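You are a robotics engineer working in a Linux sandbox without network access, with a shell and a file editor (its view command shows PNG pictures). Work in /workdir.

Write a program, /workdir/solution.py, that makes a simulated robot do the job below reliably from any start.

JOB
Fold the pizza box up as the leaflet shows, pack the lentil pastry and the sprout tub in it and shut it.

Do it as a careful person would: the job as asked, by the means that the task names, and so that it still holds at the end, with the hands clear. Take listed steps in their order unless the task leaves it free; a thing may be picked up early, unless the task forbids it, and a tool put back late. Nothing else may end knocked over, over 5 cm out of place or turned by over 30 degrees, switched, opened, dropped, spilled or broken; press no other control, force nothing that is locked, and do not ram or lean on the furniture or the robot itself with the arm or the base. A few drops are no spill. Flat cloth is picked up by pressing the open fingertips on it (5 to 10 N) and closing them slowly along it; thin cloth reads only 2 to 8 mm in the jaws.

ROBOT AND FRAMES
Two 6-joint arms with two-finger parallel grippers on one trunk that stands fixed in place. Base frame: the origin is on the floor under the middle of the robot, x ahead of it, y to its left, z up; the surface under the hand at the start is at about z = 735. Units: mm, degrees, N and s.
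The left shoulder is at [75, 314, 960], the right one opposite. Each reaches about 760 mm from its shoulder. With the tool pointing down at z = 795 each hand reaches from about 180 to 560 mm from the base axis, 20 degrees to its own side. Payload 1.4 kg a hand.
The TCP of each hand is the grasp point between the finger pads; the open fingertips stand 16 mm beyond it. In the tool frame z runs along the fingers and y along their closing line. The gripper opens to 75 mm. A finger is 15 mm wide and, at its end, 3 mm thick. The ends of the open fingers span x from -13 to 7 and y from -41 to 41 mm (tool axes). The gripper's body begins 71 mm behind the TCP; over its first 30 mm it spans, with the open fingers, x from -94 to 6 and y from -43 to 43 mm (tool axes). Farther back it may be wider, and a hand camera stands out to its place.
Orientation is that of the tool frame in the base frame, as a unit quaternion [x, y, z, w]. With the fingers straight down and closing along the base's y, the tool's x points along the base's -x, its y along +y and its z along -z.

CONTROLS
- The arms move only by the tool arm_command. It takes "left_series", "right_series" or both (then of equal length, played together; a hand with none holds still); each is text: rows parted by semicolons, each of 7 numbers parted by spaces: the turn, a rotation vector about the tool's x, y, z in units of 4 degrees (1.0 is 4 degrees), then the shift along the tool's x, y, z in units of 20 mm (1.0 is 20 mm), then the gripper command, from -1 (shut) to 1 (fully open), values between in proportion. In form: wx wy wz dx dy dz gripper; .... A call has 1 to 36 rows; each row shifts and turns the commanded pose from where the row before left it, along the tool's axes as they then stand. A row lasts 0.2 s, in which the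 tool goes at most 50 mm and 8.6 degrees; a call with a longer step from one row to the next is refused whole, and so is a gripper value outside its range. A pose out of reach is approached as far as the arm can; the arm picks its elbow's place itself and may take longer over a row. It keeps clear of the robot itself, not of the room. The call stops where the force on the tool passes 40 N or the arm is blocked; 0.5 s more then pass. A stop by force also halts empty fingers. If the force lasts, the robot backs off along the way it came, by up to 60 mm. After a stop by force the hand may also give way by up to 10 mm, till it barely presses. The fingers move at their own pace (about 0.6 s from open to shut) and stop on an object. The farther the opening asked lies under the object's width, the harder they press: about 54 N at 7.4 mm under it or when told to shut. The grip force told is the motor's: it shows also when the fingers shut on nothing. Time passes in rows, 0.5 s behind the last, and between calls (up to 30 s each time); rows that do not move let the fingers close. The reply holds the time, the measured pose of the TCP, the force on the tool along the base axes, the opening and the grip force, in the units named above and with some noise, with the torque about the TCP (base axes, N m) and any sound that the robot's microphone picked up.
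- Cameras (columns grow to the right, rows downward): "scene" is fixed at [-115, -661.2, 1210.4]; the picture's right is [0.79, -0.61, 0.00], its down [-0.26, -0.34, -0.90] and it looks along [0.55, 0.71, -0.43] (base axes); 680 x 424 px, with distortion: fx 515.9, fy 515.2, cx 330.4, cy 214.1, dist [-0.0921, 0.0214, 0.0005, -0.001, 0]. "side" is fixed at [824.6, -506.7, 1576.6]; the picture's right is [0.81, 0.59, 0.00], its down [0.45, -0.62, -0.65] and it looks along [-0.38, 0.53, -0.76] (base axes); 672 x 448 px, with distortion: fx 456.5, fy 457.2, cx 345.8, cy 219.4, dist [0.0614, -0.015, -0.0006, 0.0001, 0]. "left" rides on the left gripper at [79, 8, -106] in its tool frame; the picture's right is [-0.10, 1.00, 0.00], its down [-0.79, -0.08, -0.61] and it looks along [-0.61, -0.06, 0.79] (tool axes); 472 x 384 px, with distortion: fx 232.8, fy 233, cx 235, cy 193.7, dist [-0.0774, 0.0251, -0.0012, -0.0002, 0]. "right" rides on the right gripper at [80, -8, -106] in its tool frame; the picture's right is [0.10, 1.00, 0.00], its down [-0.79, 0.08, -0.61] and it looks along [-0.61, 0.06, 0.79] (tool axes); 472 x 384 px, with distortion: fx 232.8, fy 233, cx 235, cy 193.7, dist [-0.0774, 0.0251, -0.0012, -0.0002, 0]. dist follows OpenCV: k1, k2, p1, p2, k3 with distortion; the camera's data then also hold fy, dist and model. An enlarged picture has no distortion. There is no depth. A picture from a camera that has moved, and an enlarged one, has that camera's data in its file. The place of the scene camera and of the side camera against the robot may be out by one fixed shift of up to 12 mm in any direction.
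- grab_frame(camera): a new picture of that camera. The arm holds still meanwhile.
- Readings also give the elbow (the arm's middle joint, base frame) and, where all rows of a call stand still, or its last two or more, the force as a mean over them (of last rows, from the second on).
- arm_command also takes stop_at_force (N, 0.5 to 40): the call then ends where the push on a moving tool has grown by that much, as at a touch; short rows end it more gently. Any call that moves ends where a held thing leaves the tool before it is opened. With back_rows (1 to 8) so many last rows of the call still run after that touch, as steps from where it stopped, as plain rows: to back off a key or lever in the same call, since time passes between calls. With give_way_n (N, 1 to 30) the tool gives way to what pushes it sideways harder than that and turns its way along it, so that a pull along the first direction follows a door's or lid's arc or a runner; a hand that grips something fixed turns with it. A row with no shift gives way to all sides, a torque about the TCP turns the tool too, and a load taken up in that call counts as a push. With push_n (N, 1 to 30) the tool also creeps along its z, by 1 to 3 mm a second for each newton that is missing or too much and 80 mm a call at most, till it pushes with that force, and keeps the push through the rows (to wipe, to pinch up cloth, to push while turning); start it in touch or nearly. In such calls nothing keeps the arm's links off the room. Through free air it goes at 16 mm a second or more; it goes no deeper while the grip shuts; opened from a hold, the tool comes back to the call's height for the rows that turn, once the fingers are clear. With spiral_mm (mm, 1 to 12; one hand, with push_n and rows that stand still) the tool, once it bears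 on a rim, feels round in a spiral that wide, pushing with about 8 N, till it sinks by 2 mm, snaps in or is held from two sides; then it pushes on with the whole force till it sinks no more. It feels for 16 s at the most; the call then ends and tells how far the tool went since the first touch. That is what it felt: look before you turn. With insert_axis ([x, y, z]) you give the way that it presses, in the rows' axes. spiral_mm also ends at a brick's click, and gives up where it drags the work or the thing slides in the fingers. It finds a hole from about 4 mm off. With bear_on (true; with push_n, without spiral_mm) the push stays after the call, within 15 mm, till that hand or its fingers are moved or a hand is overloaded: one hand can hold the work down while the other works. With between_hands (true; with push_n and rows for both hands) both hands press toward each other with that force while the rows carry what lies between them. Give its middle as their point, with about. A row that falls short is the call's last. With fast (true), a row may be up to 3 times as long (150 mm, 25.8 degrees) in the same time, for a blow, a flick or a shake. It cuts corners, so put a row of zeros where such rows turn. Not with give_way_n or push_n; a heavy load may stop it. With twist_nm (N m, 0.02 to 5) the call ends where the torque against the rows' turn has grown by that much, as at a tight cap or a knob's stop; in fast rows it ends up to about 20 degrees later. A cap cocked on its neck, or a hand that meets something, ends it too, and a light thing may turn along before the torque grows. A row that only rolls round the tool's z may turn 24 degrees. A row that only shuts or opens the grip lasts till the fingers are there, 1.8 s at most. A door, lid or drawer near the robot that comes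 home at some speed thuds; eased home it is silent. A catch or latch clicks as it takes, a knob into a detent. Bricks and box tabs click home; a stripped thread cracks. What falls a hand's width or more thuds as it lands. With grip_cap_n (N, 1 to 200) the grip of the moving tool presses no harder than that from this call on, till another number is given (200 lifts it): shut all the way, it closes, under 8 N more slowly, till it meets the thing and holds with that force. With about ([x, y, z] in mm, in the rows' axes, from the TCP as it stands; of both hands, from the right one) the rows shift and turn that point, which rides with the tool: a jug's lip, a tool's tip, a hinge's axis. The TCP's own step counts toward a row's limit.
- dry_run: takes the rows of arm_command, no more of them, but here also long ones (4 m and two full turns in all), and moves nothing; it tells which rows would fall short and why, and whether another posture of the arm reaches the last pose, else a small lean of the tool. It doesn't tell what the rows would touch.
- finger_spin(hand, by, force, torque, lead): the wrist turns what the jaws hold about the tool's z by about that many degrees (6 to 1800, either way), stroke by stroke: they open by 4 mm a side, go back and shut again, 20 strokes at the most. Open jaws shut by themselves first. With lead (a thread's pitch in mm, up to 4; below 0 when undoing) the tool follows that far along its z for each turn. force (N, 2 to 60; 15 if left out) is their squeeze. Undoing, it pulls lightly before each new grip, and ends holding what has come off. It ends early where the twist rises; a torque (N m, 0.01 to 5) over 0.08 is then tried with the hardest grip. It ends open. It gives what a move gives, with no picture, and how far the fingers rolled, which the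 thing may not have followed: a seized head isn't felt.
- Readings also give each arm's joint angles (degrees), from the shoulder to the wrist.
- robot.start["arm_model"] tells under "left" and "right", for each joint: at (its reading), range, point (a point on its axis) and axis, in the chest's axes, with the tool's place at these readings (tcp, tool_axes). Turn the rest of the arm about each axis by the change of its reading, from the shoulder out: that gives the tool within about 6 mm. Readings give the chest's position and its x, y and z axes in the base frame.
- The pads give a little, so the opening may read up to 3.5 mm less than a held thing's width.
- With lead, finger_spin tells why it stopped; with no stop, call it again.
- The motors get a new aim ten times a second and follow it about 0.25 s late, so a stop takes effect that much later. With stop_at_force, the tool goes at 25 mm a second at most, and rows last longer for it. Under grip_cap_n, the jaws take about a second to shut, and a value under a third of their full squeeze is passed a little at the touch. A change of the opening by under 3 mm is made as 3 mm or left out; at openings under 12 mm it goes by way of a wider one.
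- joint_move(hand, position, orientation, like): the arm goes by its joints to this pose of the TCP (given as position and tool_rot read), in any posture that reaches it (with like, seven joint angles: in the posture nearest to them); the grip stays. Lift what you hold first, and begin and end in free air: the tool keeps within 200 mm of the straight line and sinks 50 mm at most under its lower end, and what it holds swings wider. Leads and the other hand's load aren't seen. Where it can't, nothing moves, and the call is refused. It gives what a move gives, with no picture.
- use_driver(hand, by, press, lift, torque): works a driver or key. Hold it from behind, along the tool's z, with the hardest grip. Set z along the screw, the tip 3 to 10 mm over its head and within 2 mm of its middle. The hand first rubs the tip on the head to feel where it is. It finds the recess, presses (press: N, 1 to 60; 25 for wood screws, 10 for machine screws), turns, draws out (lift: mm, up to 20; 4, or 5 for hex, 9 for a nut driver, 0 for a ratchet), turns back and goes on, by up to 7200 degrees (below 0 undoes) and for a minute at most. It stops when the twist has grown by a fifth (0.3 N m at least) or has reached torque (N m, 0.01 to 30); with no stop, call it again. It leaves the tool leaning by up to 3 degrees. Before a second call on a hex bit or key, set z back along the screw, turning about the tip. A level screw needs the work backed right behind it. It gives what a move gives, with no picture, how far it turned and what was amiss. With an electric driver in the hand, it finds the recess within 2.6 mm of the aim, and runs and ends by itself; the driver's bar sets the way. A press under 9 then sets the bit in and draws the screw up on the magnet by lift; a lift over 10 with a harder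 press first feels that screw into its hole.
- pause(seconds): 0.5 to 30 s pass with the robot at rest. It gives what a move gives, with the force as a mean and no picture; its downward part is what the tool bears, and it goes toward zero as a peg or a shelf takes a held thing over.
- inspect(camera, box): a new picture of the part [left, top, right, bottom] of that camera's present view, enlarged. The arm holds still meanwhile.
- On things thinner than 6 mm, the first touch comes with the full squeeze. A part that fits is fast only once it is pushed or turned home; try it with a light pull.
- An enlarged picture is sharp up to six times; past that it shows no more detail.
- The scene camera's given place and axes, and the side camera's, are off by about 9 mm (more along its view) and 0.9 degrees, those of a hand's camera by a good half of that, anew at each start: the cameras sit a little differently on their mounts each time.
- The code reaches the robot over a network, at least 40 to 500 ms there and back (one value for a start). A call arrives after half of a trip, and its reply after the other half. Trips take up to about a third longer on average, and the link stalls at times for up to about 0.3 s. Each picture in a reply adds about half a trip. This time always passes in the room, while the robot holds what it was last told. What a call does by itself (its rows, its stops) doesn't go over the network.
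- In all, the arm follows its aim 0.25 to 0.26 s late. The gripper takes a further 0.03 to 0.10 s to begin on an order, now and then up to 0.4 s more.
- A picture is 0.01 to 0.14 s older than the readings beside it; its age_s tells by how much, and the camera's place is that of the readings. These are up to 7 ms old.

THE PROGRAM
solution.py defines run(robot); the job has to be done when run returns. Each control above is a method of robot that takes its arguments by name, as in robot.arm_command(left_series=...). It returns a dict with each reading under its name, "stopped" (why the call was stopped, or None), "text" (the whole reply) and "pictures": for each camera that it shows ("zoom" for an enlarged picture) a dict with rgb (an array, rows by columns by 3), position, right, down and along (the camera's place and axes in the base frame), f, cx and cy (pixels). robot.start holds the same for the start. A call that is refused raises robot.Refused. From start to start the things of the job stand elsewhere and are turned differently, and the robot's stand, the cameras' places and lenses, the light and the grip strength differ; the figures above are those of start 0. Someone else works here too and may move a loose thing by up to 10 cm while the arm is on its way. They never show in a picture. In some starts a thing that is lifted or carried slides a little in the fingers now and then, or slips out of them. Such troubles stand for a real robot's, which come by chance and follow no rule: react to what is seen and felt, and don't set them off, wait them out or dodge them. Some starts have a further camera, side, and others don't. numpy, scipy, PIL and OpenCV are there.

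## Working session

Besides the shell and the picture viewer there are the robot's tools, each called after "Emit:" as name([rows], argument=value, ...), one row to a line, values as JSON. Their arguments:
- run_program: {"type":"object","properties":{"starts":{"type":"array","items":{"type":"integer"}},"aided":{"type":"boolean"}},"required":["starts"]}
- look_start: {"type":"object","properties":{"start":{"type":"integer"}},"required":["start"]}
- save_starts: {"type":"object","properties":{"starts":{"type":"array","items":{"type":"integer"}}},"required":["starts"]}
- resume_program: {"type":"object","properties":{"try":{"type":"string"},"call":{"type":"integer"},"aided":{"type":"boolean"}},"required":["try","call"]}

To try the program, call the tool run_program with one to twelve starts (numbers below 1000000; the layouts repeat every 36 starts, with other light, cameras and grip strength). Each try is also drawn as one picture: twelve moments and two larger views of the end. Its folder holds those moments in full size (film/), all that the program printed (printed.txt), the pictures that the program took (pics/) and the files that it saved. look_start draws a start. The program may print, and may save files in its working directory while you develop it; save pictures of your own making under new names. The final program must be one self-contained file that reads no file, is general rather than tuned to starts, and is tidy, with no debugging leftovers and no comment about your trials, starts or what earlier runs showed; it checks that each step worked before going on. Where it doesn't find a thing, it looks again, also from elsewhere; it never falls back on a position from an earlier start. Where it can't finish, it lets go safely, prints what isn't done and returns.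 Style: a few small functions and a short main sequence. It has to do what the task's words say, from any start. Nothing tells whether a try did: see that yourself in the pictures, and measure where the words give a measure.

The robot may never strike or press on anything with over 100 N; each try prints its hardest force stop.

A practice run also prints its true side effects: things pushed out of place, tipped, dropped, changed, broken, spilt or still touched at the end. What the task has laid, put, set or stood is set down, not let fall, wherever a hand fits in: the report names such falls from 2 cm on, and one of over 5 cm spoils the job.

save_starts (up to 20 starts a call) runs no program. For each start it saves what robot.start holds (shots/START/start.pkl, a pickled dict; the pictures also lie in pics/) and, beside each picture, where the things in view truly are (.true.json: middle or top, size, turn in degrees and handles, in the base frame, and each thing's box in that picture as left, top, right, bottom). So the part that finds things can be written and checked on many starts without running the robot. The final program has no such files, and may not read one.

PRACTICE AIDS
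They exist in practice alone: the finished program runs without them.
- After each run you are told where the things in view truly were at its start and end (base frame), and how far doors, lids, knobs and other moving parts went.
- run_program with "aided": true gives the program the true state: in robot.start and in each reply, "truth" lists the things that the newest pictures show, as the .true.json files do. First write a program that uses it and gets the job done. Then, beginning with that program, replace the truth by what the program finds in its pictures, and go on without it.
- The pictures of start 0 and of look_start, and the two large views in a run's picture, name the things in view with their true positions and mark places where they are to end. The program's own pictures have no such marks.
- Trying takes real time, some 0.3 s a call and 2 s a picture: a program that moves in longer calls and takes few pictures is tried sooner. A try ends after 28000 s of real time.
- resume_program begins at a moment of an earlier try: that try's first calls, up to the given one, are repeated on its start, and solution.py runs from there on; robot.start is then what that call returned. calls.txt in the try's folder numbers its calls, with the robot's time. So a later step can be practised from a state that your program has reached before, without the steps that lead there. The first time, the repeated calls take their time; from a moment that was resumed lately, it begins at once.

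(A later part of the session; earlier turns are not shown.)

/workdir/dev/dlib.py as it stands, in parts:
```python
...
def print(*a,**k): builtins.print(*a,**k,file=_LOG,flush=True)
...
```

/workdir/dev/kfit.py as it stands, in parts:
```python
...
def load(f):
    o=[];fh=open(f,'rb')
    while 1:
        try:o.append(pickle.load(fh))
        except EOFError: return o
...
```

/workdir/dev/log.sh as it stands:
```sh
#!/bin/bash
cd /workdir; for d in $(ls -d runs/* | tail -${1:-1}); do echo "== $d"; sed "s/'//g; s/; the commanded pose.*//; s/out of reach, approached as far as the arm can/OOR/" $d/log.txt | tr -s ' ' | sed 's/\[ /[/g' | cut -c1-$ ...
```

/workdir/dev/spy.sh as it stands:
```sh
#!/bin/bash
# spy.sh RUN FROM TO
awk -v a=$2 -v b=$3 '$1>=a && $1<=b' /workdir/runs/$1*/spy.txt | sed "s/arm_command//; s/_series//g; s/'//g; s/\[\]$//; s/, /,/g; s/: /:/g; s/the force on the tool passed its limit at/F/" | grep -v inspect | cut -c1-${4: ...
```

```bash
cd /workdir && ls shots | tr '\n' ' '; ls shots/0/pics; python3 - <<'E'
import pickle,glob,json
for n in range(36):
    s=pickle.load(open(f'shots/{n}/start.pkl','rb'))
    j=json.load(open(glob.glob(f'shots/{n}/pics/*scene.true.json')[0]))
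    if n==0: print(type(j), list(j)[:5] if isinstance(j,dict) else '')
    L=j['things'] if 'things' in j else list(j.values())[0]
    t={t['name']:t for t in L}
    b=t.get('pizza box')
    print(n,'S' if 'side' in s['pictures'] else '-',b and (round(b['centre'][0]),round(b['centre'][1]),round(b['yaw']%360-180)),end='; ')
E
```

```text
0 1 10 11 12 13 14 15 16 17 18 19 2 20 21 22 23 24 25 26 27 28 29 3 30 31 32 33 34 35 4 5 6 7 8 9 000_left.json
000_left.png
000_left.true.json
000_right.json
000_right.png
000_right.true.json
000_scene.json
000_scene.png
000_scene.true.json
000_side.json
000_side.png
000_side.true.json
<class 'dict'> ['time_s', 'things']
0 S (458, -24, -13); 1 S (508, -192, -3); 2 S (405, -171, -7); 3 S (443, -20, 3); 4 S (452, -78, -1); 5 S (515, -180, -2); 6 S (447, -69, -11); 7 S (469, -141, -19); 8 S (459, -26, -3); 9 S (395, -236, 10); 10 S (408, -42, 9); 11 S (462, -93, -5); 12 S (501, -88, 12); 13 S (473, -244, -6); 14 S (383, -71, 13); 15 S (456, -83, -8); 16 S (442, -81, 11); 17 S (444, -94, 12); 18 S (476, -174, 9); 19 S (367, -239, 1); 20 S (457, -226, -2); 21 S (474, -83, -20); 22 S (409, -186, -3); 23 S (477, -187, 2); 24 S (463, -129, -18); 25 S (452, -132, 2); 26 S (457, -185, 6); 27 S (489, -32, 2); 28 S (421, -85, 7); 29 S (430, -190, 2); 30 S (457, -28, -2); 31 S (528, -180, -9); 32 S (417, -25, -5); 33 S (432, -132, -3); 34 S (409, -45, 8); 35 S (425, -177, 7); 
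```

Emit:
run_program(starts=[7,13,14,27,31,9], aided=true)

```text
start 7: the program ran to its end; ended at 1337 s after 837 calls; force stops 4, the hardest at 41 N; side effects: none; picture: runs/068_start7/film.png
truly, at the start (base frame, mm): pizza box middle [469.0, -141.0, 736.0], turned 161.0 degrees; lentil pastry middle [380.0, 144.0, 749.0], turned -90.0 degrees; pizza box inside top [468.0, -143.0, 738.0], turned 161.0 degrees; sprout tub middle [513.0, 114.0, 752.0], turned -117.0 degrees; pizza box right side middle [364.0, -104.0, 736.0], turned to 0.0 degrees (shut 90.0, open 0.0); pizza box right back ear middle [326.0, -213.0, 736.0], turned to 0.0 degrees (shut 90.0, open 0.0); pizza box back wall middle [430.0, -250.0, 736.0], turned to -0.0 degrees (shut 90.0, open 0.0); pizza box right front ear middle [404.0, 6.0, 736.0], turned to -0.0 degrees (shut 90.0, open 0.0); pizza box right lid wing middle [297.0, -324.0, 736.0], turned to 0.0 degrees (shut 90.0, open 0.0); pizza box front wall middle [507.0, -32.0, 736.0], turned to -0.0 degrees (shut 90.0, open 0.0); pizza box lid middle [393.0, -355.0, 736.0], turned to 0.0 degrees (shut 90.0, open 0.0); pizza box left side middle [573.0, -178.0, 736.0], turned to 0.0 degrees (shut 90.0, open 0.0); pizza box wall top middle [516.0, -6.0, 736.0], turned to -0.0 degrees (shut 90.0, open 0.0); pizza box left back ear middle [534.0, -287.0, 736.0], turned to 0.0 degrees (shut 90.0, open 0.0); pizza box inner wall middle [525.0, 19.0, 736.0], turned to 0.0 degrees (shut 90.0, open 0.0); pizza box left front ear middle [612.0, -67.0, 736.0], turned to -0.0 degrees (shut 90.0, open 0.0)
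truly, at the end (base frame, mm): pizza box middle [377.0, -48.0, 736.0], turned -179.0 degrees; lentil pastry middle [339.0, -48.0, 752.0], turned -90.0 degrees; pizza box inside top [377.0, -49.0, 738.0], turned -179.0 degrees; sprout tub middle [409.0, -30.0, 755.0], turned -138.0 degrees; pizza box wall top middle [376.0, 41.0, 785.0], turned to 80.7 degrees (shut 90.0, open 0.0); pizza box front wall middle [376.0, 44.0, 761.0], turned to 89.5 degrees (shut 90.0, open 0.0); pizza box inner wall middle [376.0, 37.0, 762.0], turned to 98.3 degrees (shut 90.0, open 0.0); pizza box lid flap middle [376.0, 33.0, 764.0], turned to 86.8 degrees (shut 90.0, open 0.0); pizza box right front ear middle [318.0, 40.0, 761.0], turned to 89.6 degrees (shut 90.0, open 0.0); pizza box back wall middle [378.0, -140.0, 761.0], turned to 87.4 degrees (shut 90.0, open 0.0); pizza box left front ear middle [433.0, 41.0, 761.0], turned to 89.6 degrees (shut 90.0, open 0.0); pizza box right back ear middle [318.0, -137.0, 761.0], turned to 89.6 degrees (shut 90.0, open 0.0); pizza box left back ear middle [438.0, -135.0, 761.0], turned to 89.6 degrees (shut 90.0, open 0.0); pizza box lid middle [377.0, -55.0, 784.0], turned to 92.9 degrees (shut 90.0, open 0.0); pizza box right lid wing middle [295.0, -53.0, 765.0], turned to 90.8 degrees (shut 90.0, open 0.0); pizza box right side middle [290.0, -49.0, 761.0], turned to 89.3 degrees (shut 90.0, open 0.0)
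truly, parts that move: pizza box right side turns from 90 (shut) to 0 (open) degrees: 0 at the start, 0 to 137.7 on the way, 89.3 at the end; pizza box right back ear turns from 90 (shut) to 0 (open) degrees: 0 at the start, -5.1 to 160.7 on the way, 89.6 at the end; pizza box back wall turns from 90 (shut) to 0 (open) degrees: -0 at the start, -2.4 to 90.5 on the way, 87.4 at the end; pizza box right front ear turns from 90 (shut) to 0 (open) degrees: -0 at the start, -4.9 to 137.9 on the way, 89.6 at the end; pizza box right lid wing turns from 90 (shut) to 0 (open) degrees: 0 at the start, 0 to 159.3 on the way, 90.8 at the end; pizza box front wall turns from 90 (shut) to 0 (open) degrees: -0 at the start, -0.7 to 91.2 on the way, 89.5 at the end; pizza box lid turns from 90 (shut) to 0 (open) degrees: 0 at the start, -2.7 to 92.9 on the way, 92.9 at the end; pizza box left side turns from 90 (shut) to 0 (open) degrees: 0 at the start, 0 to 149.4 on the way, 89.3 at the end

start 13: the program ran to its end; ended at 2002 s after 1178 calls; force stops 13, the hardest at 69 N; side effects: none; picture: runs/068_start13/film.png
truly, at the start (base frame, mm): pizza box middle [473.0, -244.0, 736.0], turned 174.0 degrees; lentil pastry middle [352.0, 35.0, 749.0], turned -63.0 degrees; pizza box inside top [473.0, -246.0, 738.0], turned 174.0 degrees; sprout tub middle [543.0, 70.0, 752.0], turned -60.0 degrees; pizza box right side middle [363.0, -233.0, 736.0], turned to 0.0 degrees (shut 90.0, open 0.0); pizza box right back ear middle [351.0, -347.0, 736.0], turned to 0.0 degrees (shut 90.0, open 0.0); pizza box back wall middle [461.0, -359.0, 736.0], turned to -0.0 degrees (shut 90.0, open 0.0); pizza box right front ear middle [375.0, -116.0, 736.0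], turned to -0.0 degrees (shut 90.0, open 0.0); pizza box right lid wing middle [349.0, -462.0, 736.0], turned to 0.0 degrees (shut 90.0, open 0.0); pizza box front wall middle [485.0, -129.0, 736.0], turned to -0.0 degrees (shut 90.0, open 0.0); pizza box lid middle [450.0, -469.0, 736.0], turned to 0.0 degrees (shut 90.0, open 0.0); pizza box left side middle [583.0, -256.0, 736.0], turned to 0.0 degrees (shut 90.0, open 0.0); pizza box left back ear middle [571.0, -370.0, 736.0], turned to 0.0 degrees (shut 90.0, open 0.0); pizza box wall top middle [488.0, -102.0, 736.0], turned to -0.0 degrees (shut 90.0, open 0.0); pizza box inner wall middle [491.0, -75.0, 736.0], turned to 0.0 degrees (shut 90.0, open 0.0); pizza box left lid wing middle [549.0, -483.0, 736.0], turned to 0.0 degrees (shut 90.0, open 0.0)
truly, at the end (base frame, mm): pizza box middle [347.0, -270.0, 736.0], turned 171.0 degrees; lentil pastry middle [310.0, -260.0, 752.0], turned -99.0 degrees; pizza box inside top [347.0, -271.0, 738.0], turned 171.0 degrees; sprout tub middle [381.0, -249.0, 755.0], turned -77.0 degrees; pizza box lid middle [345.0, -280.0, 803.0], turned to 81.2 degrees (shut 90.0, open 0.0); pizza box left lid wing middle [427.0, -286.0, 786.0], turned to 90.7 degrees (shut 90.0, open 0.0); pizza box right lid wing middle [266.0, -259.0, 786.0], turned to 90.2 degrees (shut 90.0, open 0.0); pizza box back wall middle [332.0, -361.0, 761.0], turned to 86.2 degrees (shut 90.0, open 0.0); pizza box lid flap middle [360.0, -192.0, 803.0], turned to 88.1 degrees (shut 90.0, open 0.0); pizza box left back ear middle [391.0, -366.0, 761.0], turned to 89.3 degrees (shut 90.0, open 0.0); pizza box right back ear middle [274.0, -347.0, 761.0], turned to 89.3 degrees (shut 90.0,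 open 0.0); pizza box left side middle [432.0, -283.0, 761.0], turned to 89.8 degrees (shut 90.0, open 0.0); pizza box wall top middle [361.0, -182.0, 784.0], turned to 95.0 degrees (shut 90.0, open 0.0); pizza box right side middle [262.0, -256.0, 761.0], turned to 89.8 degrees (shut 90.0, open 0.0); pizza box inner wall middle [361.0, -186.0, 760.0], turned to 84.2 degrees (shut 90.0, open 0.0); pizza box front wall middle [362.0, -179.0, 761.0], turned to 89.4 degrees (shut 90.0, open 0.0)
truly, parts that move: pizza box right side turns from 90 (shut) to 0 (open) degrees: 0 at the start, 0 to 145.2 on the way, 89.8 at the end; pizza box right back ear turns from 90 (shut) to 0 (open) degrees: 0 at the start, -26.6 to 160.9 on the way, 89.3 at the end; pizza box back wall turns from 90 (shut) to 0 (open) degrees: -0 at the start, -4.6 to 90.9 on the way, 86.2 at the end; pizza box right front ear turns from 90 (shut) to 0 (open) degrees: -0 at the start, -26.6 to 138.6 on the way, 89.6 at the end; pizza box right lid wing turns from 90 (shut) to 0 (open) degrees: 0 at the start, 0 to 158.8 on the way, 90.2 at the end; pizza box front wall turns from 90 (shut) to 0 (open) degrees: -0 at the start, -1.1 to 91.3 on the way, 89.4 at the end; pizza box lid turns from 90 (shut) to 0 (open) degrees: 0 at the start, -1.2 to 82.5 on the way, 81.2 at the end; pizza box left side turns from 90 (shut) to 0 (open) degrees: 0 at the start, 0 to 147.8 on the way, 89.8 at the end

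start 14: the program ran to its end; ended at 1330 s after 864 calls; force stops 1, the hardest at 46 N; side effects: none; picture: runs/068_start14/film.png
truly, at the start (base frame, mm): pizza box middle [383.0, -71.0, 736.0], turned -167.0 degrees; lentil pastry middle [280.0, 239.0, 749.0], turned -62.0 degrees; pizza box inside top [383.0, -72.0, 738.0], turned -167.0 degrees; sprout tub middle [401.0, 179.0, 752.0], turned -101.0 degrees; pizza box lid flap middle [459.0, -394.0, 736.0], turned to 0.0 degrees (shut 90.0, open 0.0); pizza box right lid wing middle [337.0, -317.0, 736.0], turned to 0.0 degrees (shut 90.0, open 0.0); pizza box lid middle [434.0, -291.0, 736.0], turned to 0.0 degrees (shut 90.0, open 0.0); pizza box inner wall middle [344.0, 95.0, 736.0], turned to 0.0 degrees (shut 90.0, open 0.0); pizza box wall top middle [350.0, 69.0, 736.0], turned to -0.0 degrees (shut 90.0, open 0.0); pizza box front wall middle [356.0, 42.0, 736.0], turned to -0.0 degrees (shut 90.0, open 0.0); pizza box right front ear middle [248.0, 18.0, 736.0], turned to -0.0 degrees (shut 90.0, open 0.0); pizza box left lid wing middle [533.0, -271.0, 736.0], turned to 0.0 degrees (shut 90.0, open 0.0); pizza box right back ear middle [301.0, -208.0, 736.0], turned to 0.0 degrees (shut 90.0, open 0.0); pizza box left front ear middle [463.0, 69.0, 736.0], turned to -0.0 degrees (shut 90.0, open 0.0); pizza box back wall middle [409.0, -183.0, 736.0], turned to -0.0 degrees (shut 90.0, open 0.0); pizza box right side middle [275.0, -96.0, 736.0], turned to 0.0 degrees (shut 90.0, open 0.0)
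truly, at the end (base frame, mm): pizza box middle [371.0, -113.0, 736.0], turned -178.0 degrees; lentil pastry middle [280.0, 239.0, 749.0], turned -62.0 degrees; pizza box inside top [371.0, -114.0, 738.0], turned -178.0 degrees; sprout tub middle [402.0, 211.0, 752.0], turned -95.0 degrees; pizza box lid middle [381.0, -339.0, 736.0], turned to -0.0 degrees (shut 90.0, open 0.0); pizza box right lid wing middle [280.0, -346.0, 737.0], turned to 0.2 degrees (shut 90.0, open 0.0); pizza box right back ear middle [315.0, -203.0, 761.0], turned to 89.8 degrees (shut 90.0, open 0.0); pizza box back wall middle [376.0, -228.0, 736.0], turned to -0.0 degrees (shut 90.0, open 0.0); pizza box lid flap middle [385.0, -445.0, 737.0], turned to 0.4 degrees (shut 90.0, open 0.0); pizza box left back ear middle [435.0, -199.0, 761.0], turned to 89.6 degrees (shut 90.0, open 0.0); pizza box left lid wing middle [481.0, -338.0, 737.0], turned to 0.2 degrees (shut 90.0, open 0.0); pizza box wall top middle [368.0, -24.0, 785.0], turned to 80.6 degrees (shut 90.0, open 0.0); pizza box right side middle [284.0, -116.0, 761.0], turned to 88.8 degrees (shut 90.0, open 0.0); pizza box front wall middle [368.0, -21.0, 761.0], turned to 89.5 degrees (shut 90.0, open 0.0); pizza box inner wall middle [368.0, -28.0, 762.0], turned to 98.4 degrees (shut 90.0, open 0.0); pizza box right front ear middle [310.0, -27.0, 761.0], turned to 89.6 degrees (shut 90.0, open 0.0)
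truly, parts that move: pizza box lid flap turns from 90 (shut) to 0 (open) degrees: 0 at the start, 0 to 0.6 on the way, 0.4 at the end; pizza box right lid wing turns from 90 (shut) to 0 (open) degrees: 0 at the start, 0 to 0.3 on the way, 0.2 at the end; pizza box lid turns from 90 (shut) to 0 (open) degrees: 0 at the start, -1.2 to 1.6 on the way, -0 at the end; pizza box inner wall turns from 90 (shut) to 0 (open) degrees: 0 at the start, 0 to 108 on the way, 98.4 at the end; pizza box wall top turns from 90 (shut) to 0 (open) degrees: -0 at the start, -0 to 98.2 on the way, 80.6 at the end; pizza box front wall turns from 90 (shut) to 0 (open) degrees: -0 at the start, -3.2 to 90.8 on the way, 89.5 at the end; pizza box right front ear turns from 90 (shut) to 0 (open) degrees: -0 at the start, -15 to 137.4 on the way, 89.6 at the end; pizza box left lid wing turns from 90 (shut) to 0 (open) degrees: 0 at the start, 0 to 0.3 on the way, 0.2 at the end

start 27: the program ran to its end; ended at 1112 s after 738 calls; force stops 1, the hardest at 40 N; side effects: none; picture: runs/068_start27/film.png
truly, at the start (base frame, mm): pizza box middle [489.0, -32.0, 736.0], turned -178.0 degrees; lentil pastry middle [365.0, 288.0, 749.0], turned -81.0 degrees; pizza box inside top [489.0, -33.0, 738.0], turned -178.0 degrees; sprout tub middle [501.0, 264.0, 752.0], turned -81.0 degrees; pizza box inner wall middle [483.0, 138.0, 736.0], turned to 0.0 degrees (shut 90.0, open 0.0); pizza box right front ear middle [374.0, 82.0, 736.0], turned to -0.0 degrees (shut 90.0, open 0.0); pizza box wall top middle [484.0, 111.0, 736.0], turned to -0.0 degrees (shut 90.0, open 0.0); pizza box right lid wing middle [395.0, -264.0, 736.0], turned to 0.0 degrees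 (shut 90.0, open 0.0); pizza box front wall middle [485.0, 84.0, 736.0], turned to -0.0 degrees (shut 90.0, open 0.0); pizza box lid flap middle [499.0, -364.0, 736.0], turned to 0.0 degrees (shut 90.0, open 0.0); pizza box lid middle [496.0, -258.0, 736.0], turned to 0.0 degrees (shut 90.0, open 0.0); pizza box left front ear middle [595.0, 89.0, 736.0], turned to -0.0 degrees (shut 90.0, open 0.0); pizza box right back ear middle [382.0, -150.0, 736.0], turned to 0.0 degrees (shut 90.0, open 0.0); pizza box right side middle [378.0, -35.0, 736.0], turned to 0.0 degrees (shut 90.0, open 0.0); pizza box back wall middle [492.0, -147.0, 736.0], turned to -0.0 degrees (shut 90.0, open 0.0); pizza box left lid wing middle [596.0, -258.0, 736.0], turned to 0.0 degrees (shut 90.0, open 0.0)
truly, at the end (base frame, mm): pizza box middle [384.0, -48.0, 736.0], turned -178.0 degrees; lentil pastry middle [349.0, -49.0, 752.0], turned -89.0 degrees; pizza box inside top [385.0, -50.0, 738.0], turned -178.0 degrees; sprout tub middle [416.0, -28.0, 755.0], turned -119.0 degrees; pizza box lid flap middle [392.0, -317.0, 884.0], turned to 62.4 degrees (shut 90.0, open 0.0); pizza box right lid wing middle [308.0, -243.0, 832.0], turned to 90.3 degrees (shut 90.0, open 0.0); pizza box lid middle [390.0, -249.0, 815.0], turned to -0.4 degrees (shut 90.0, open 0.0); pizza box left lid wing middle [472.0, -239.0, 832.0], turned to 90.6 degrees (shut 90.0, open 0.0); pizza box wall top middle [382.0, 40.0, 785.0], turned to 83.6 degrees (shut 90.0, open 0.0); pizza box front wall middle [382.0, 44.0, 761.0], turned to 89.4 degrees (shut 90.0, open 0.0); pizza box back wall middle [388.0, -159.0, 751.0], turned to 35.7 degrees (shut 90.0, open 0.0); pizza box right back ear middle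 [327.0, -138.0, 761.0], turned to 90.2 degrees (shut 90.0, open 0.0); pizza box right front ear middle [324.0, 39.0, 761.0], turned to 89.6 degrees (shut 90.0, open 0.0); pizza box inner wall middle [382.0, 37.0, 762.0], turned to 95.5 degrees (shut 90.0, open 0.0); pizza box left front ear middle [440.0, 42.0, 761.0], turned to 89.6 degrees (shut 90.0, open 0.0); pizza box left back ear middle [447.0, -135.0, 761.0], turned to 89.9 degrees (shut 90.0, open 0.0)
truly, parts that move: pizza box inner wall turns from 90 (shut) to 0 (open) degrees: 0 at the start, 0 to 107.3 on the way, 95.5 at the end; pizza box right front ear turns from 90 (shut) to 0 (open) degrees: -0 at the start, -14.6 to 137.2 on the way, 89.6 at the end; pizza box wall top turns from 90 (shut) to 0 (open) degrees: -0 at the start, -0 to 98.5 on the way, 83.6 at the end; pizza box right lid wing turns from 90 (shut) to 0 (open) degrees: 0 at the start, 0 to 158.8 on the way, 90.3 at the end; pizza box front wall turns from 90 (shut) to 0 (open) degrees: -0 at the start, -2.2 to 91 on the way, 89.4 at the end; pizza box lid flap turns from 90 (shut) to 0 (open) degrees: 0 at the start, -16.4 to 116.6 on the way, 62.4 at the end; pizza box lid turns from 90 (shut) to 0 (open) degrees: 0 at the start, -2.6 to 14.6 on the way, -0.4 at the end; pizza box left front ear turns from 90 (shut) to 0 (open) degrees: -0 at the start, -29.2 to 138.1 on the way, 89.6 at the end

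start 31: the program ran to its end; ended at 1687 s after 1202 calls; force stops 10, the hardest at 58 N; side effects: none; picture: runs/068_start31/film.png
truly, at the start (base frame, mm): pizza box middle [528.0, -180.0, 736.0], turned 171.0 degrees; lentil pastry middle [453.0, 108.0, 749.0], turned -116.0 degrees; pizza box inside top [527.0, -181.0, 738.0], turned 171.0 degrees; sprout tub middle [574.0, 137.0, 752.0], turned -114.0 degrees; pizza box right front ear middle [437.0, -46.0, 736.0], turned to -0.0 degrees (shut 90.0, open 0.0); pizza box right side middle [418.0, -162.0, 736.0], turned to 0.0 degrees (shut 90.0, open 0.0); pizza box right back ear middle [400.0, -276.0, 736.0], turned to 0.0 degrees (shut 90.0, open 0.0); pizza box inner wall middle [554.0, -12.0, 736.0], turned to 0.0 degrees (shut 90.0, open 0.0); pizza box wall top middle [550.0, -38.0, 736.0], turned to -0.0 degrees (shut 90.0, open 0.0); pizza box front wall middle [546.0, -65.0, 736.0], turned to -0.0 degrees (shut 90.0, open 0.0); pizza box back wall middle [509.0, -294.0, 736.0], turned to -0.0 degrees (shut 90.0, open 0.0); pizza box right lid wing middle [392.0, -390.0, 736.0], turned to 0.0 degrees (shut 90.0, open 0.0); pizza box lid middle [492.0, -403.0, 736.0], turned to 0.0 degrees (shut 90.0, open 0.0); pizza box left side middle [637.0, -197.0, 736.0], turned to 0.0 degrees (shut 90.0, open 0.0); pizza box left front ear middle [655.0, -81.0, 736.0], turned to -0.0 degrees (shut 90.0, open 0.0); pizza box left back ear middle [619.0, -311.0, 736.0], turned to 0.0 degrees (shut 90.0, open 0.0)
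truly, at the end (base frame, mm): pizza box middle [381.0, -267.0, 736.0], turned 173.0 degrees; lentil pastry middle [343.0, -259.0, 752.0], turned 84.0 degrees; pizza box inside top [381.0, -269.0, 738.0], turned 173.0 degrees; sprout tub middle [414.0, -249.0, 755.0], turned -148.0 degrees; pizza box lid middle [380.0, -277.0, 803.0], turned to 81.2 degrees (shut 90.0, open 0.0); pizza box right lid wing middle [299.0, -260.0, 786.0], turned to 89.7 degrees (shut 90.0, open 0.0); pizza box back wall middle [370.0, -360.0, 761.0], turned to 86.2 degrees (shut 90.0, open 0.0); pizza box right back ear middle [311.0, -348.0, 761.0], turned to 89.3 degrees (shut 90.0, open 0.0); pizza box left lid wing middle [462.0, -280.0, 786.0], turned to 90.4 degrees (shut 90.0, open 0.0); pizza box lid flap middle [391.0, -189.0, 803.0], turned to 88.1 degrees (shut 90.0, open 0.0); pizza box left back ear middle [429.0, -362.0, 761.0], turned to 89.3 degrees (shut 90.0, open 0.0); pizza box right side middle [295.0, -257.0, 761.0], turned to 89.8 degrees (shut 90.0, open 0.0); pizza box wall top middle [392.0, -179.0, 784.0], turned to 95.0 degrees (shut 90.0, open 0.0); pizza box left side middle [467.0, -278.0, 761.0], turned to 89.8 degrees (shut 90.0, open 0.0); pizza box inner wall middle [392.0, -183.0, 760.0], turned to 84.2 degrees (shut 90.0, open 0.0); pizza box front wall middle [393.0, -176.0, 761.0], turned to 89.4 degrees (shut 90.0, open 0.0)
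truly, parts that move: pizza box right front ear turns from 90 (shut) to 0 (open) degrees: -0 at the start, -3.1 to 137.7 on the way, 89.6 at the end; pizza box right side turns from 90 (shut) to 0 (open) degrees: 0 at the start, 0 to 136.7 on the way, 89.8 at the end; pizza box right back ear turns from 90 (shut) to 0 (open) degrees: 0 at the start, -3.3 to 160.8 on the way, 89.3 at the end; pizza box inner wall turns from 90 (shut) to 0 (open) degrees: 0 at the start, -0.2 to 108.5 on the way, 84.2 at the end; pizza box wall top turns from 90 (shut) to 0 (open) degrees: -0 at the start, -0.3 to 98.6 on the way, 95 at the end; pizza box front wall turns from 90 (shut) to 0 (open) degrees: -0 at the start, -3.1 to 91.1 on the way, 89.4 at the end; pizza box back wall turns from 90 (shut) to 0 (open) degrees: -0 at the start, -2.5 to 90.9 on the way, 86.2 at the end; pizza box right lid wing turns from 90 (shut) to 0 (open) degrees: 0 at the start, 0 to 157.6 on the way, 89.7 at the end

start 9: the program ran to its end; ended at 1243 s after 797 calls; force stops 0; side effects: none; picture: runs/068_start9/film.png
truly, at the start (base frame, mm): pizza box middle [395.0, -236.0, 736.0], turned -170.0 degrees; lentil pastry middle [271.0, 89.0, 749.0], turned -109.0 degrees; pizza box inside top [395.0, -238.0, 738.0], turned -170.0 degrees; sprout tub middle [446.0, 68.0, 752.0], turned -74.0 degrees; pizza box inner wall middle [366.0, -68.0, 736.0], turned to 0.0 degrees (shut 90.0, open 0.0); pizza box right side middle [286.0, -255.0, 736.0], turned to 0.0 degrees (shut 90.0, open 0.0); pizza box wall top middle [370.0, -95.0, 736.0], turned to -0.0 degrees (shut 90.0, open 0.0); pizza box right front ear middle [266.0, -139.0, 736.0], turned to -0.0 degrees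 (shut 90.0, open 0.0); pizza box front wall middle [375.0, -122.0, 736.0], turned to -0.0 degrees (shut 90.0, open 0.0); pizza box right back ear middle [306.0, -368.0, 736.0], turned to 0.0 degrees (shut 90.0, open 0.0); pizza box back wall middle [415.0, -350.0, 736.0], turned to -0.0 degrees (shut 90.0, open 0.0); pizza box left side middle [504.0, -217.0, 736.0], turned to 0.0 degrees (shut 90.0, open 0.0); pizza box left front ear middle [484.0, -101.0, 736.0], turned to -0.0 degrees (shut 90.0, open 0.0); pizza box left back ear middle [523.0, -331.0, 736.0], turned to 0.0 degrees (shut 90.0, open 0.0); pizza box right lid wing middle [335.0, -479.0, 736.0], turned to 0.0 degrees (shut 90.0, open 0.0); pizza box lid middle [433.0, -459.0, 736.0], turned to 0.0 degrees (shut 90.0, open 0.0)
truly, at the end (base frame, mm): pizza box middle [382.0, -49.0, 736.0], turned -178.0 degrees; lentil pastry middle [347.0, -51.0, 752.0], turned -89.0 degrees; pizza box inside top [382.0, -51.0, 738.0], turned -178.0 degrees; sprout tub middle [412.0, -31.0, 755.0], turned -86.0 degrees; pizza box lid flap middle [390.0, -316.0, 887.0], turned to 62.2 degrees (shut 90.0, open 0.0); pizza box right lid wing middle [306.0, -243.0, 833.0], turned to 90.9 degrees (shut 90.0, open 0.0); pizza box lid middle [388.0, -249.0, 816.0], turned to -0.5 degrees (shut 90.0, open 0.0); pizza box left lid wing middle [470.0, -238.0, 833.0], turned to 90.4 degrees (shut 90.0, open 0.0); pizza box wall top middle [380.0, 39.0, 785.0], turned to 81.4 degrees (shut 90.0, open 0.0); pizza box back wall middle [385.0, -160.0, 751.0], turned to 36.6 degrees (shut 90.0, open 0.0); pizza box right back ear middle [325.0, -139.0, 761.0], turned to 90.0 degrees (shut 90.0, open 0.0); pizza box front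 wall middle [379.0, 42.0, 761.0], turned to 89.5 degrees (shut 90.0, open 0.0); pizza box right front ear middle [322.0, 37.0, 761.0], turned to 89.6 degrees (shut 90.0, open 0.0); pizza box inner wall middle [380.0, 35.0, 762.0], turned to 97.7 degrees (shut 90.0, open 0.0); pizza box left front ear middle [437.0, 41.0, 760.0], turned to 89.6 degrees (shut 90.0, open 0.0); pizza box left back ear middle [444.0, -136.0, 760.0], turned to 89.9 degrees (shut 90.0, open 0.0)
truly, parts that move: pizza box inner wall turns from 90 (shut) to 0 (open) degrees: 0 at the start, -0.1 to 110.7 on the way, 97.7 at the end; pizza box right side turns from 90 (shut) to 0 (open) degrees: 0 at the start, 0 to 138.9 on the way, 88.8 at the end; pizza box wall top turns from 90 (shut) to 0 (open) degrees: -0 at the start, -0.2 to 98.6 on the way, 81.4 at the end; pizza box right front ear turns from 90 (shut) to 0 (open) degrees: -0 at the start, -9.1 to 137.9 on the way, 89.6 at the end; pizza box front wall turns from 90 (shut) to 0 (open) degrees: -0 at the start, -2.8 to 90.8 on the way, 89.5 at the end; pizza box right back ear turns from 90 (shut) to 0 (open) degrees: 0 at the start, -9 to 161.1 on the way, 90 at the end; pizza box back wall turns from 90 (shut) to 0 (open) degrees: -0 at the start, -1.3 to 90.5 on the way, 36.6 at the end; pizza box left side turns from 90 (shut) to 0 (open) degrees: 0 at the start, 0 to 154.6 on the way, 90.1 at the end
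```

```bash
cd /workdir; dev/log.sh 6 110 | sed 's/cal [a-z]* True [^|]*| //g; s/raise_wall -\?1 //g; s/(row [0-9]*: //g; s/(1 is at the shoulder)//g' | cut -c1-2000
```

```text
== runs/068_start13
 [473,-244,-6] |  # 92 left hand OOR: row 1 the arm would meet the robots body; short by 5.0 mm and 0 |  # 93 left hand OOR: row 1 the arm would meet the robots body; short by 7.0 mm and 0 |  # 94 left hand OOR: row 1 the arm would meet the robots body; short by 8.0 mm and 0 |  # 95 stopped in row 4 (left hand): F 48 N | drag [390,-94,-4] | drag [375,-59,-2] | [381,-60,-2] near:15 | [394,-62,-2] near:24 | drag [386,-60,-1] | near:32 | [389,-60,-1] near:38 | near:72 |  # 289 stopped in row 15 (right hand): F 42 N | [400,-60,-2] near:79 | drag [383,-57,-1] |  # 336 stopped in row 17 (right hand): F 40 N |  # 338 stopped in row 5 (right hand): F 63 N |  # 339 right hand OOR: row 5 joint 4 at its end ; short by 9.0 m | [491,-24,-12] | drag [386,-54,-2] |  # 389 stopped in row 14 (right hand): F 43 N |  # 391 stopped in row 4 (right hand): F 56 N | [529,6,-19] |  # 422 stopped in row 3 (right hand): F 40 N |  # 423 left hand OOR: row 12 the arm would meet the robots body; short by 4.0 mm and | drag [391,-50,-3] |  # 444 stopped in row 15 (right hand): F 69 N |  # 446 stopped in row 6 (right hand): F 54 N |  # 447 stopped in row 2 (right hand): F 50 N | [486,-41,3] near:41 NFE:-3 NBE:-4 |  # 472 stopped in row 3 (right hand): F 40 N | drag [361,-59,3] | drag [364,-57,3] near:59 NFE:-9 | drag [367,-57,2] | near:74 NFE:-7 NBE:-6 | near:84 | far:11 | far:23 | [370,-58,2] far:30 | [367,-58,2] far:35 | far:75 | far:86 FFE:-10 FBE:-10 | fold_ears -1 NBE:90 FBE:90 | fold_ears 1 NFE:77 FFE:76 | raise_front front:31 top:22 near:79 NFE:81 far:80 FFE:80 | crease_top [364,-63,3] top:56 |  # 826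 heard: click, click | roll_front front:90 top:81 inner:98 near:89 NFE:90 far:90 FFE:90 |  # 843 right hand OOR: row 7 joint 4 at its end ; short by 15.0 | raise_lid [365,-66,3] back:37 | fold_wing -1 [446,9,-13] | fold_wing -1 NW:90 | fold_wing 1 [401,12,-28] | fold_wing 1 flap:-7 FW:91 | fold_flap [373,-55,0] | fold_flap back:34 flap:63 | move_food: the fingers did not get the lentil pastry |
== runs/068_start14
 [383,-71,13] | drag [371,-51,3] | near:5 | [374,-52,3] near:16 | near:25 | near:32 | [383,-52,3] near:35 | [394,-53,3] | drag [386,-54,1] | near:71 | near:82 | drag [380,-55,1] | | far:14 | far:26 | far:33 | [383,-56,1] far:40 | far:36 | far:48 | [386,-56,1] | drag [381,-56,1] | far:52 | far:46 | far:54 | [384,-56,1] |  # 536 stopped in row 16 (right hand): the held thing left the tool | [377,-57,1] far:70 | far:84 FFE:-10 FBE:-10 | fold_ears -1 NBE:90 FBE:90 | fold_ears 1 [374,-57,1] NFE:76 FFE:76 | raise_front | raise_front front:31 top:20 near:78 NFE:80 far:80 FFE:81 | crease_top [370,-62,1] top:56 |  # 724 stopped in row 2 (left hand): the held thing left the tool |  # 725 stopped in row 4 (left hand): the held thing left the tool |  # 729 stopped in row 2 (left hand): F 46 N | roll_front: the left hand met too much resistance | roll_front [367,-120,2] front:42 inner:8 near:83 far:85 |  # 765 heard: click, click | roll_front front:90 top:80 inner:99 near:89 NFE:90 far:89 FFE:90 |  # 787 right hand OOR: row 3 joint 4 at its end ; short by 22.0 |  # 788 right hand OOR: row 4 joint 4 at its end ; short by 20.0 |  # 789 right hand OOR: row 1 joint 4 at its end ; short by 18.0 |  # 790 right hand OOR: row 1 joint 4 at its end ; short by 18.0 | raise_lid: the right hand did not get where it has to go | raise_lid |  # 809 right hand OOR: row 3 joint 4 at its end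 ; short by 14.0 |  # 810 right hand OOR: row 5 joint 4 at its end ; short by 23.0 |  # 811 right hand OOR: row 1 joint 4 at its end ; short by 17.0 |  # 812 right hand OOR: row 1 joint 4 at its end ; short by 16.0 | raise_lid: the right hand did not get where it has to go | raise_lid [370,-115,2] |  # 829 right hand OOR: row 3 joint 4 at its end ; short by 20.0 |  # 830 right hand OOR: row 5 joint 4 at its end ; short by 19.0 |  # 831 right hand OOR: row 1 joint 4 at its end ; short by 12.0 |  # 832 right hand OOR: row 1 joint 4 at its end ; short by 15.0 | raise_lid: the right hand did not get where it has to
== runs/068_start27
 [489,-32,2] |  # 51 stopped in row 2 (right hand): F 40 N | drag [370,-56,-1] | [373,-57,-1] near:15 | [382,-58,-1] near:23 | [393,-60,-2] near:30 | near:71 | drag [388,-59,-1] | near:82 | drag [380,-57,0] | [377,-57,0] far:12 | far:23 | [372,-57,0] far:31 | far:75 | far:86 FFE:-12 FBE:-12 | fold_ears -1 NBE:90 FBE:90 | fold_ears 1 NFE:77 FFE:76 | raise_front | raise_front | raise_front front:36 top:17 near:78 NFE:80 far:80 FFE:80 | crease_top [369,-61,0] top:56 |  # 504 heard: click, click | roll_front front:90 top:80 inner:98 near:89 NFE:90 far:89 FFE:90 |  # 521 right hand OOR: row 8 joint 4 at its end ; short by 8.0 m | raise_lid top:83 back:35 | fold_wing -1 [445,11,-13] | fold_wing -1 inner:96 flap:-4 NW:90 | fold_wing 1 [404,12,-27] | fold_wing 1 FW:91 | fold_flap [377,-52,1] | fold_flap flap:62 | move_food pastry | move_food ut tub [384,-48,2] |  # 675 right hand OOR: row 8 joint 4 at its end ; short by 9.0 m |  # 676 right hand OOR: row 1 joint 4 at its end ; short by 6.0 m |  # 677 right hand OOR: row 1 joint 4 at its end ; short by 7.0 m |  # 678 right hand OOR: row 1 joint 4 at its end ; short by 15.0 | shut: the right hand did not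 get where it has to go | shut |  # 693 right hand OOR: row 9 joint 4 at its end ; short by 9.0 m |  # 694 right hand OOR: row 1 joint 4 at its end ; short by 6.0 m |  # 695 right hand OOR: row 1 joint 4 at its end ; short by 6.0 m |  # 696 right hand OOR: row 1 joint 4 at its end ; short by 14.0 | shut: the right hand did not get where it has to go | shut |  # 709 right hand OOR: row 9 joint 4 at its end ; short by 8.0 m |  # 710 right hand OOR: row 1 joint 4 at its end ; short by 6.0 m |  # 711 right hand OOR: row 1 joint 4 at its end ; short by 7.0 m |  # 712 right hand OOR: row 1 joint 4 at its end ; short by 14.0 | shut: the right hand did not get where it has to go | shut |  # 727 right hand OOR: row 9 joint 4 at its end ; short by 9.0 m |  # 728 right hand OOR: row 1 joint 4 at its end ; short by 6.0 m |  # 729 right ha
== runs/068_start31
 [528,-180,-9] |  # 96 left hand OOR: row 1 the arm would meet the robots body; short by 6.0 mm and 0 |  # 97 left hand OOR: row 1 the arm would meet the robots body; short by 7.0 mm and 0 | drag [401,-61,-4] | drag | near:15 | near:25 | near:31 | [408,-61,-2] near:36 | near:72 |  # 268 stopped in row 14 (right hand): F 45 N |  # 270 stopped in row 3 (right hand): F 54 N |  # 271 right hand OOR: row 5 joint 4 at its end ; short by 22.0 | [452,-51,-5] near:76 | drag [405,-58,0] |  # 320 stopped in row 14 (right hand): F 40 N | [418,-54,0] near:79 | drag [406,-56,0] |  # 367 stopped in row 14 (right hand): F 40 N | [425,-52,-1] | drag [406,-55,1] |  # 416 stopped in row 15 (right hand): F 40 N |  # 418 stopped in row 4 (right hand): F 58 N |  # 419 right hand OOR: row 5 joint 4 at its end ; short by 21.0 | [453,-44,-2] | drag [404,-56,2] |  # 462 stopped in row 15 (right hand): F 40 N |  # 464 stopped in row 3 (right hand): F 50 N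 |  # 465 right hand OOR: row 5 joint 4 at its end ; short by 20.0 | [448,-43,-1] |  # 491 stopped in row 6 (right hand): F 40 N | drag [370,-55,2] | far:15 | far:25 | far:32 | [373,-55,2] far:35 | far:42 | far:34 | far:78 | far:89 FFE:-27 FBE:-27 | fold_ears -1 NBE:90 FBE:90 | fold_ears 1 NFE:76 FFE:76 | raise_front | raise_front [370,-55,3] front:31 top:20 near:76 NFE:80 far:82 FFE:80 | crease_top [370,-60,3] top:56 |  # 838 heard: click, click | roll_front front:90 top:80 inner:99 near:89 NFE:90 far:90 FFE:90 |  # 857 right hand OOR: row 7 joint 4 at its end ; short by 8.0 m | raise_lid back:34 lid:8 | fold_wing -1 [446,10,-12] | fold_wing -1 [446,13,-12] flap:-5 NW:90 | fold_wing 1 [402,12,-28] | fold_wing 1 FW:91 | fold_flap [394,-54,1] | fold_flap [395,-57,2] back:30 flap:61 | move_food pastry | move_food ut tub [398,-55,2] |  # 1029 right hand OOR: row 9 joint 4 at its end ; short by 9.0 m |  # 1030 right hand OOR: row 1 joint 4 at its end ; short by 7.0 m |  # 1031 right hand OOR: row 1 joint 4 at its end ; short by 4.0 m |  # 1032 ri
== runs/068_start7
 [469,-141,-19] | drag [389,-67,-8] | drag [376,-58,-3] | near:7 |  # 172 stopped in row 4 (right hand): F 40 N | near:19 |  # 191 stopped in row 4 (right hand): F 40 N | [390,-62,-3] near:24 | [398,-64,-4] near:30 | drag [384,-59,-2] | near:73 |  # 273 stopped in row 14 (right hand): F 40 N |  # 275 stopped in row 3 (right hand): F 41 N |  # 276 right hand OOR: row 3 joint 4 at its end ; short by 4.0 m | [396,-56,-3] near:80 | drag [381,-57,-1] | far:7 | far:18 | far:26 | [378,-57,-1] far:33 | far:44 | [381,-58,-1] far:78 | far:87 FFE:-13 FBE:-13 | fold_ears -1 NBE:89 FBE:91 | fold_ears 1 NFE:77 FFE:76 | raise_front | raise_front front:38 top:15 near:76 NFE:80 far:81 FFE:80 | crease_top [374,-60,-2] top:55 | roll_front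 front:90 top:70 inner:108 near:88 NFE:90 far:90 FFE:90 |  # 614 left hand OOR: row 13 the arm would meet the other arm; short by 1.0 mm and 5. |  # 615 left hand OOR: row 1 the arm would meet the other arm; short by 4.0 mm and 6.0 |  # 616 left hand OOR: row 1 the arm would meet the other arm; short by 9.0 mm and 1.0 |  # 617 left hand OOR: row 1 the arm would meet the other arm; short by 7.0 mm and 0.0 |  # 618 left hand OOR: row 1 the arm would meet the other arm; short by 4.0 mm and 0.0 |  # 624 heard: click, click |  # 628 left hand OOR: row 10 joint 4 at its end ; short by 11.0 | roll_front [376,-39,-2] top:80 inner:98 FBE:88 | raise_lid back:37 | fold_wing -1 [447,11,-13] | fold_wing -1 NW:91 | fold_wing 1 [404,13,-27] | fold_wing 1 flap:-6 FW:91 | fold_flap [373,-52,0] | fold_flap flap:63 | move_food pastry | move_food ut tub [376,-50,1] | shut [376,-46,1] back:90 lid:58 | shut back:87 lid:93 flap:87 | DONE 837 calls t 1335.6 real 916 | 
== runs/068_start9
 [395,-236,10] | drag [370,-59,-2] | near:13 | [373,-60,-2] near:22 | near:29 | near:36 | near:69 | near:81 | | | far:8 | [364,-62,-1] far:21 | [358,-62,-1] far:30 | drag [372,-54,0] | far:38 | far:79 | [368,-54,0] far:89 FFE:-25 FBE:-25 | fold_ears -1 NBE:90 FBE:90 | fold_ears 1 [365,-54,0] NFE:76 FFE:76 | raise_front front:37 top:16 near:76 NFE:80 far:82 FFE:80 | crease_top [361,-57,-1] top:56 |  # 551 heard: click, click | roll_front front:90 top:81 inner:98 near:89 NFE:90 far:90 FFE:90 |  # 568 right hand OOR: row 8 joint 4 at its end ; short by 8.0 m | raise_lid back:37 | fold_wing -1 [445,10,-13] | fold_wing -1 [446,13,-13] NW:91 | fold_wing 1 [405,12,-28] | fold_wing 1 [402,13,-28] flap:-6 FW:90 | fold_flap [375,-52,0] | fold_flap flap:62 | move_food pastry | move_food ut tub [382,-49,2] |  # 733 right hand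 OOR: row 8 joint 4 at its end ; short by 17.0 |  # 734 right hand OOR: row 1 joint 4 at its end ; short by 13.0 |  # 735 right hand OOR: row 1 joint 4 at its end ; short by 12.0 |  # 736 right hand OOR: row 1 joint 4 at its end ; short by 11.0 | shut: the right hand did not get where it has to go | shut |  # 751 right hand OOR: row 8 joint 4 at its end ; short by 16.0 |  # 752 right hand OOR: row 1 joint 4 at its end ; short by 13.0 |  # 753 right hand OOR: row 1 joint 4 at its end ; short by 11.0 |  # 754 right hand OOR: row 1 joint 4 at its end ; short by 9.0 m | shut: the right hand did not get where it has to go | shut |  # 768 right hand OOR: row 8 joint 4 at its end ; short by 17.0 |  # 769 right hand OOR: row 1 joint 4 at its end ; short by 12.0 |  # 770 right hand OOR: row 1 joint 4 at its end ; short by 10.0 |  # 771 right hand OOR: row 1 joint 4 at its end ; short by 10.0 | shut: the right hand did not get where it has to go | shut |  # 785 right hand OOR: row 8 joint 4 at its end ; short by 17.0 |  # 786 right hand OOR: row 1 joint 4 at its end ; short by 14.0 |  # 787 right hand OOR: row 1 joint 4 at its end ; short by 12.0 |  # 788 right hand 
```

```bash
cd /workdir && f(){ dev/spy.sh $1 $2 $3 200 | sed 's/; the commanded.*//; s/out of reach,approached as far as the arm can//; s/(the readings.*//; s/raise_wall -1//'; }; f 068_start13 284 292; f 068_start13 333 340; f 068_start31 264 272; grep -n "^#\|Troub\|:" runs/068_start13/log.txt | tail -22 | cut -c1-130 | sed 's/out of reach, approached as far as the arm can/OOR/'
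```

```text
284   {right:1} 451.1 [(r,[308.2,-70.4,813.1],[-0.3,0.1,0.2],75.0)] 
285   {right:6} 453.1 [(r,[308.5,-68.5,757.6],[0.7,-0.4,0.7],75.0)] 
286   {right:3} 454.5 [(r,[306.8,-68.9,750.9],[-1.8,0.2,14.7],74.9)] 
287   {right:1} 455.5 [(r,[306.5,-69.2,750.1],[-2.3,1.5,21.8],74.8)] 
288   {right:1} 456.5 [(r,[306.7,-69.4,749.9],[-4.2,0.5,23.1],74.8)] 
289   {right:15,grip_cap_n:12} 460.4 [(r,[341.1,-72.2,760.4],[-9.1,-5.1,6.8],27.7)] [stopped in row 15 (right hand):F 42 N 
290  pause {seconds:4} 465.2 [] 
291   {right:11} 468.2 [(r,[313.5,-70.6,752.8],[-3.0,2.3,13.5],66.6)] 
292   {right:6,grip_cap_n:200} 470.2 [(r,[314.7,-74.0,806.6],[0.0,0.7,-1.4],67.0)] 
333 -  {right:3} 531.9 [(r,[305.5,-65.0,751.2],[-1.3,1.9,15.3],74.4)] 
334 -  {right:1} 532.9 [(r,[305.2,-65.1,750.7],[-2.3,0.0,20.5],74.4)] 
335 -  {right:1} 533.9 [(r,[305.2,-65.3,750.3],[-3.1,2.6,22.2],74.4)] 
336 -  {right:17,grip_cap_n:12} 538.0 [(r,[340.7,-65.3,761.8],[4.1,3.3,0.2],33.4)] [stopped in row 17 (right hand):F 40 N 
337 - pause {seconds:4} 542.7 [] 
338 -  {right:11} 544.7 [(r,[386.9,-33.0,764.7],[4.3,2.8,2.9],52.0)] [stopped in row 5 (right hand):F 63 N 
339 -  {right:6,grip_cap_n:200} 546.5 [(r,[418.5,-17.6,783.4],[-9.7,-5.4,-1.9],72.2)] [right hand :row 5 (row 5:joint 4 at its end (1 is at the shoulder); 
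340   {right:3} 547.9 [(r,[393.8,-35.1,853.6],[4.9,3.1,0.3],72.2)] 
264   {right:6} 352.2 [(r,[330.9,-91.7,760.0],[0.0,0.7,1.3],75.0)] 
265   {right:3} 353.3 [(r,[327.8,-91.3,752.6],[-4.4,1.1,16.1],74.8)] 
266   {right:1} 354.1 [(r,[327.7,-91.3,752.0],[-4.1,0.5,21.6],74.7)] 
267   {right:1} 354.9 [(r,[327.5,-91.2,751.7],[-4.7,0.9,23.9],74.7)] 
268   {right:15,grip_cap_n:12} 358.2 [(r,[363.3,-93.1,761.6],[2.8,3.2,1.6],33.9)] [stopped in row 14 (right hand):F 45 N 
269  pause {seconds:4} 362.7 [] 
270   {right:10} 364.0 [(r,[373.0,-87.4,761.3],[1.3,2.0,0.7],37.4)] [stopped in row 3 (right hand):F 54 N 
271   {right:6,grip_cap_n:200} 365.6 [(r,[381.0,-84.2,770.6],[1.0,1.7,2.7],67.0)] [right hand :row 5 (row 5:joint 4 at its end (1 is at the sh
272   {right:3} 366.8 [(r,[374.6,-93.9,838.3],[4.5,3.7,-1.1],67.0)] 
50:fold_ears 1 NFE:77 FFE:76
51:raise_front front:31 top:22 near:79 NFE:81 far:80 FFE:80
52:crease_top [364,-63,3] top:56
53:  # 826 heard: click, click
54:roll_front front:90 top:81 inner:98 near:89 NFE:90 far:90 FFE:90
55:  # 843 right hand OOR: row 7 (row 7: joint 4 at its end (1 is at the shoulder); sho
56:raise_lid [365,-66,3] back:37
58:fold_wing -1 NW:90
60:fold_wing 1 flap:-7 FW:91
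62:fold_flap back:34 flap:63
64:move_food: the fingers did not get the lentil pastry
69:shut [375,-52,0] back:90 lid:58
70:  # 1045 stopped in row 2 (left hand): F 43 N; the commanded pose is now the measured one
71:shut: the left hand met too much resistance
72:shut top:92 inner:87 back:86 lid:81 flap:88
74:  # 1094 stopped in row 2 (left hand): F 41 N; the commanded pose is now the measured one
75:shut: the left hand met too much resistance
76:  # 1095 left hand OOR: row 6 (row 6: joint 4 at its end (1 is at the shoulder); sho
77:shut [366,-148,-5] top:95 inner:84
79:shut: the left hand did not get where it has to go
82:shut: the left hand did not get where it has to go
84:FAILED Trouble('the lid would not stay shut') ['shut_box']
```

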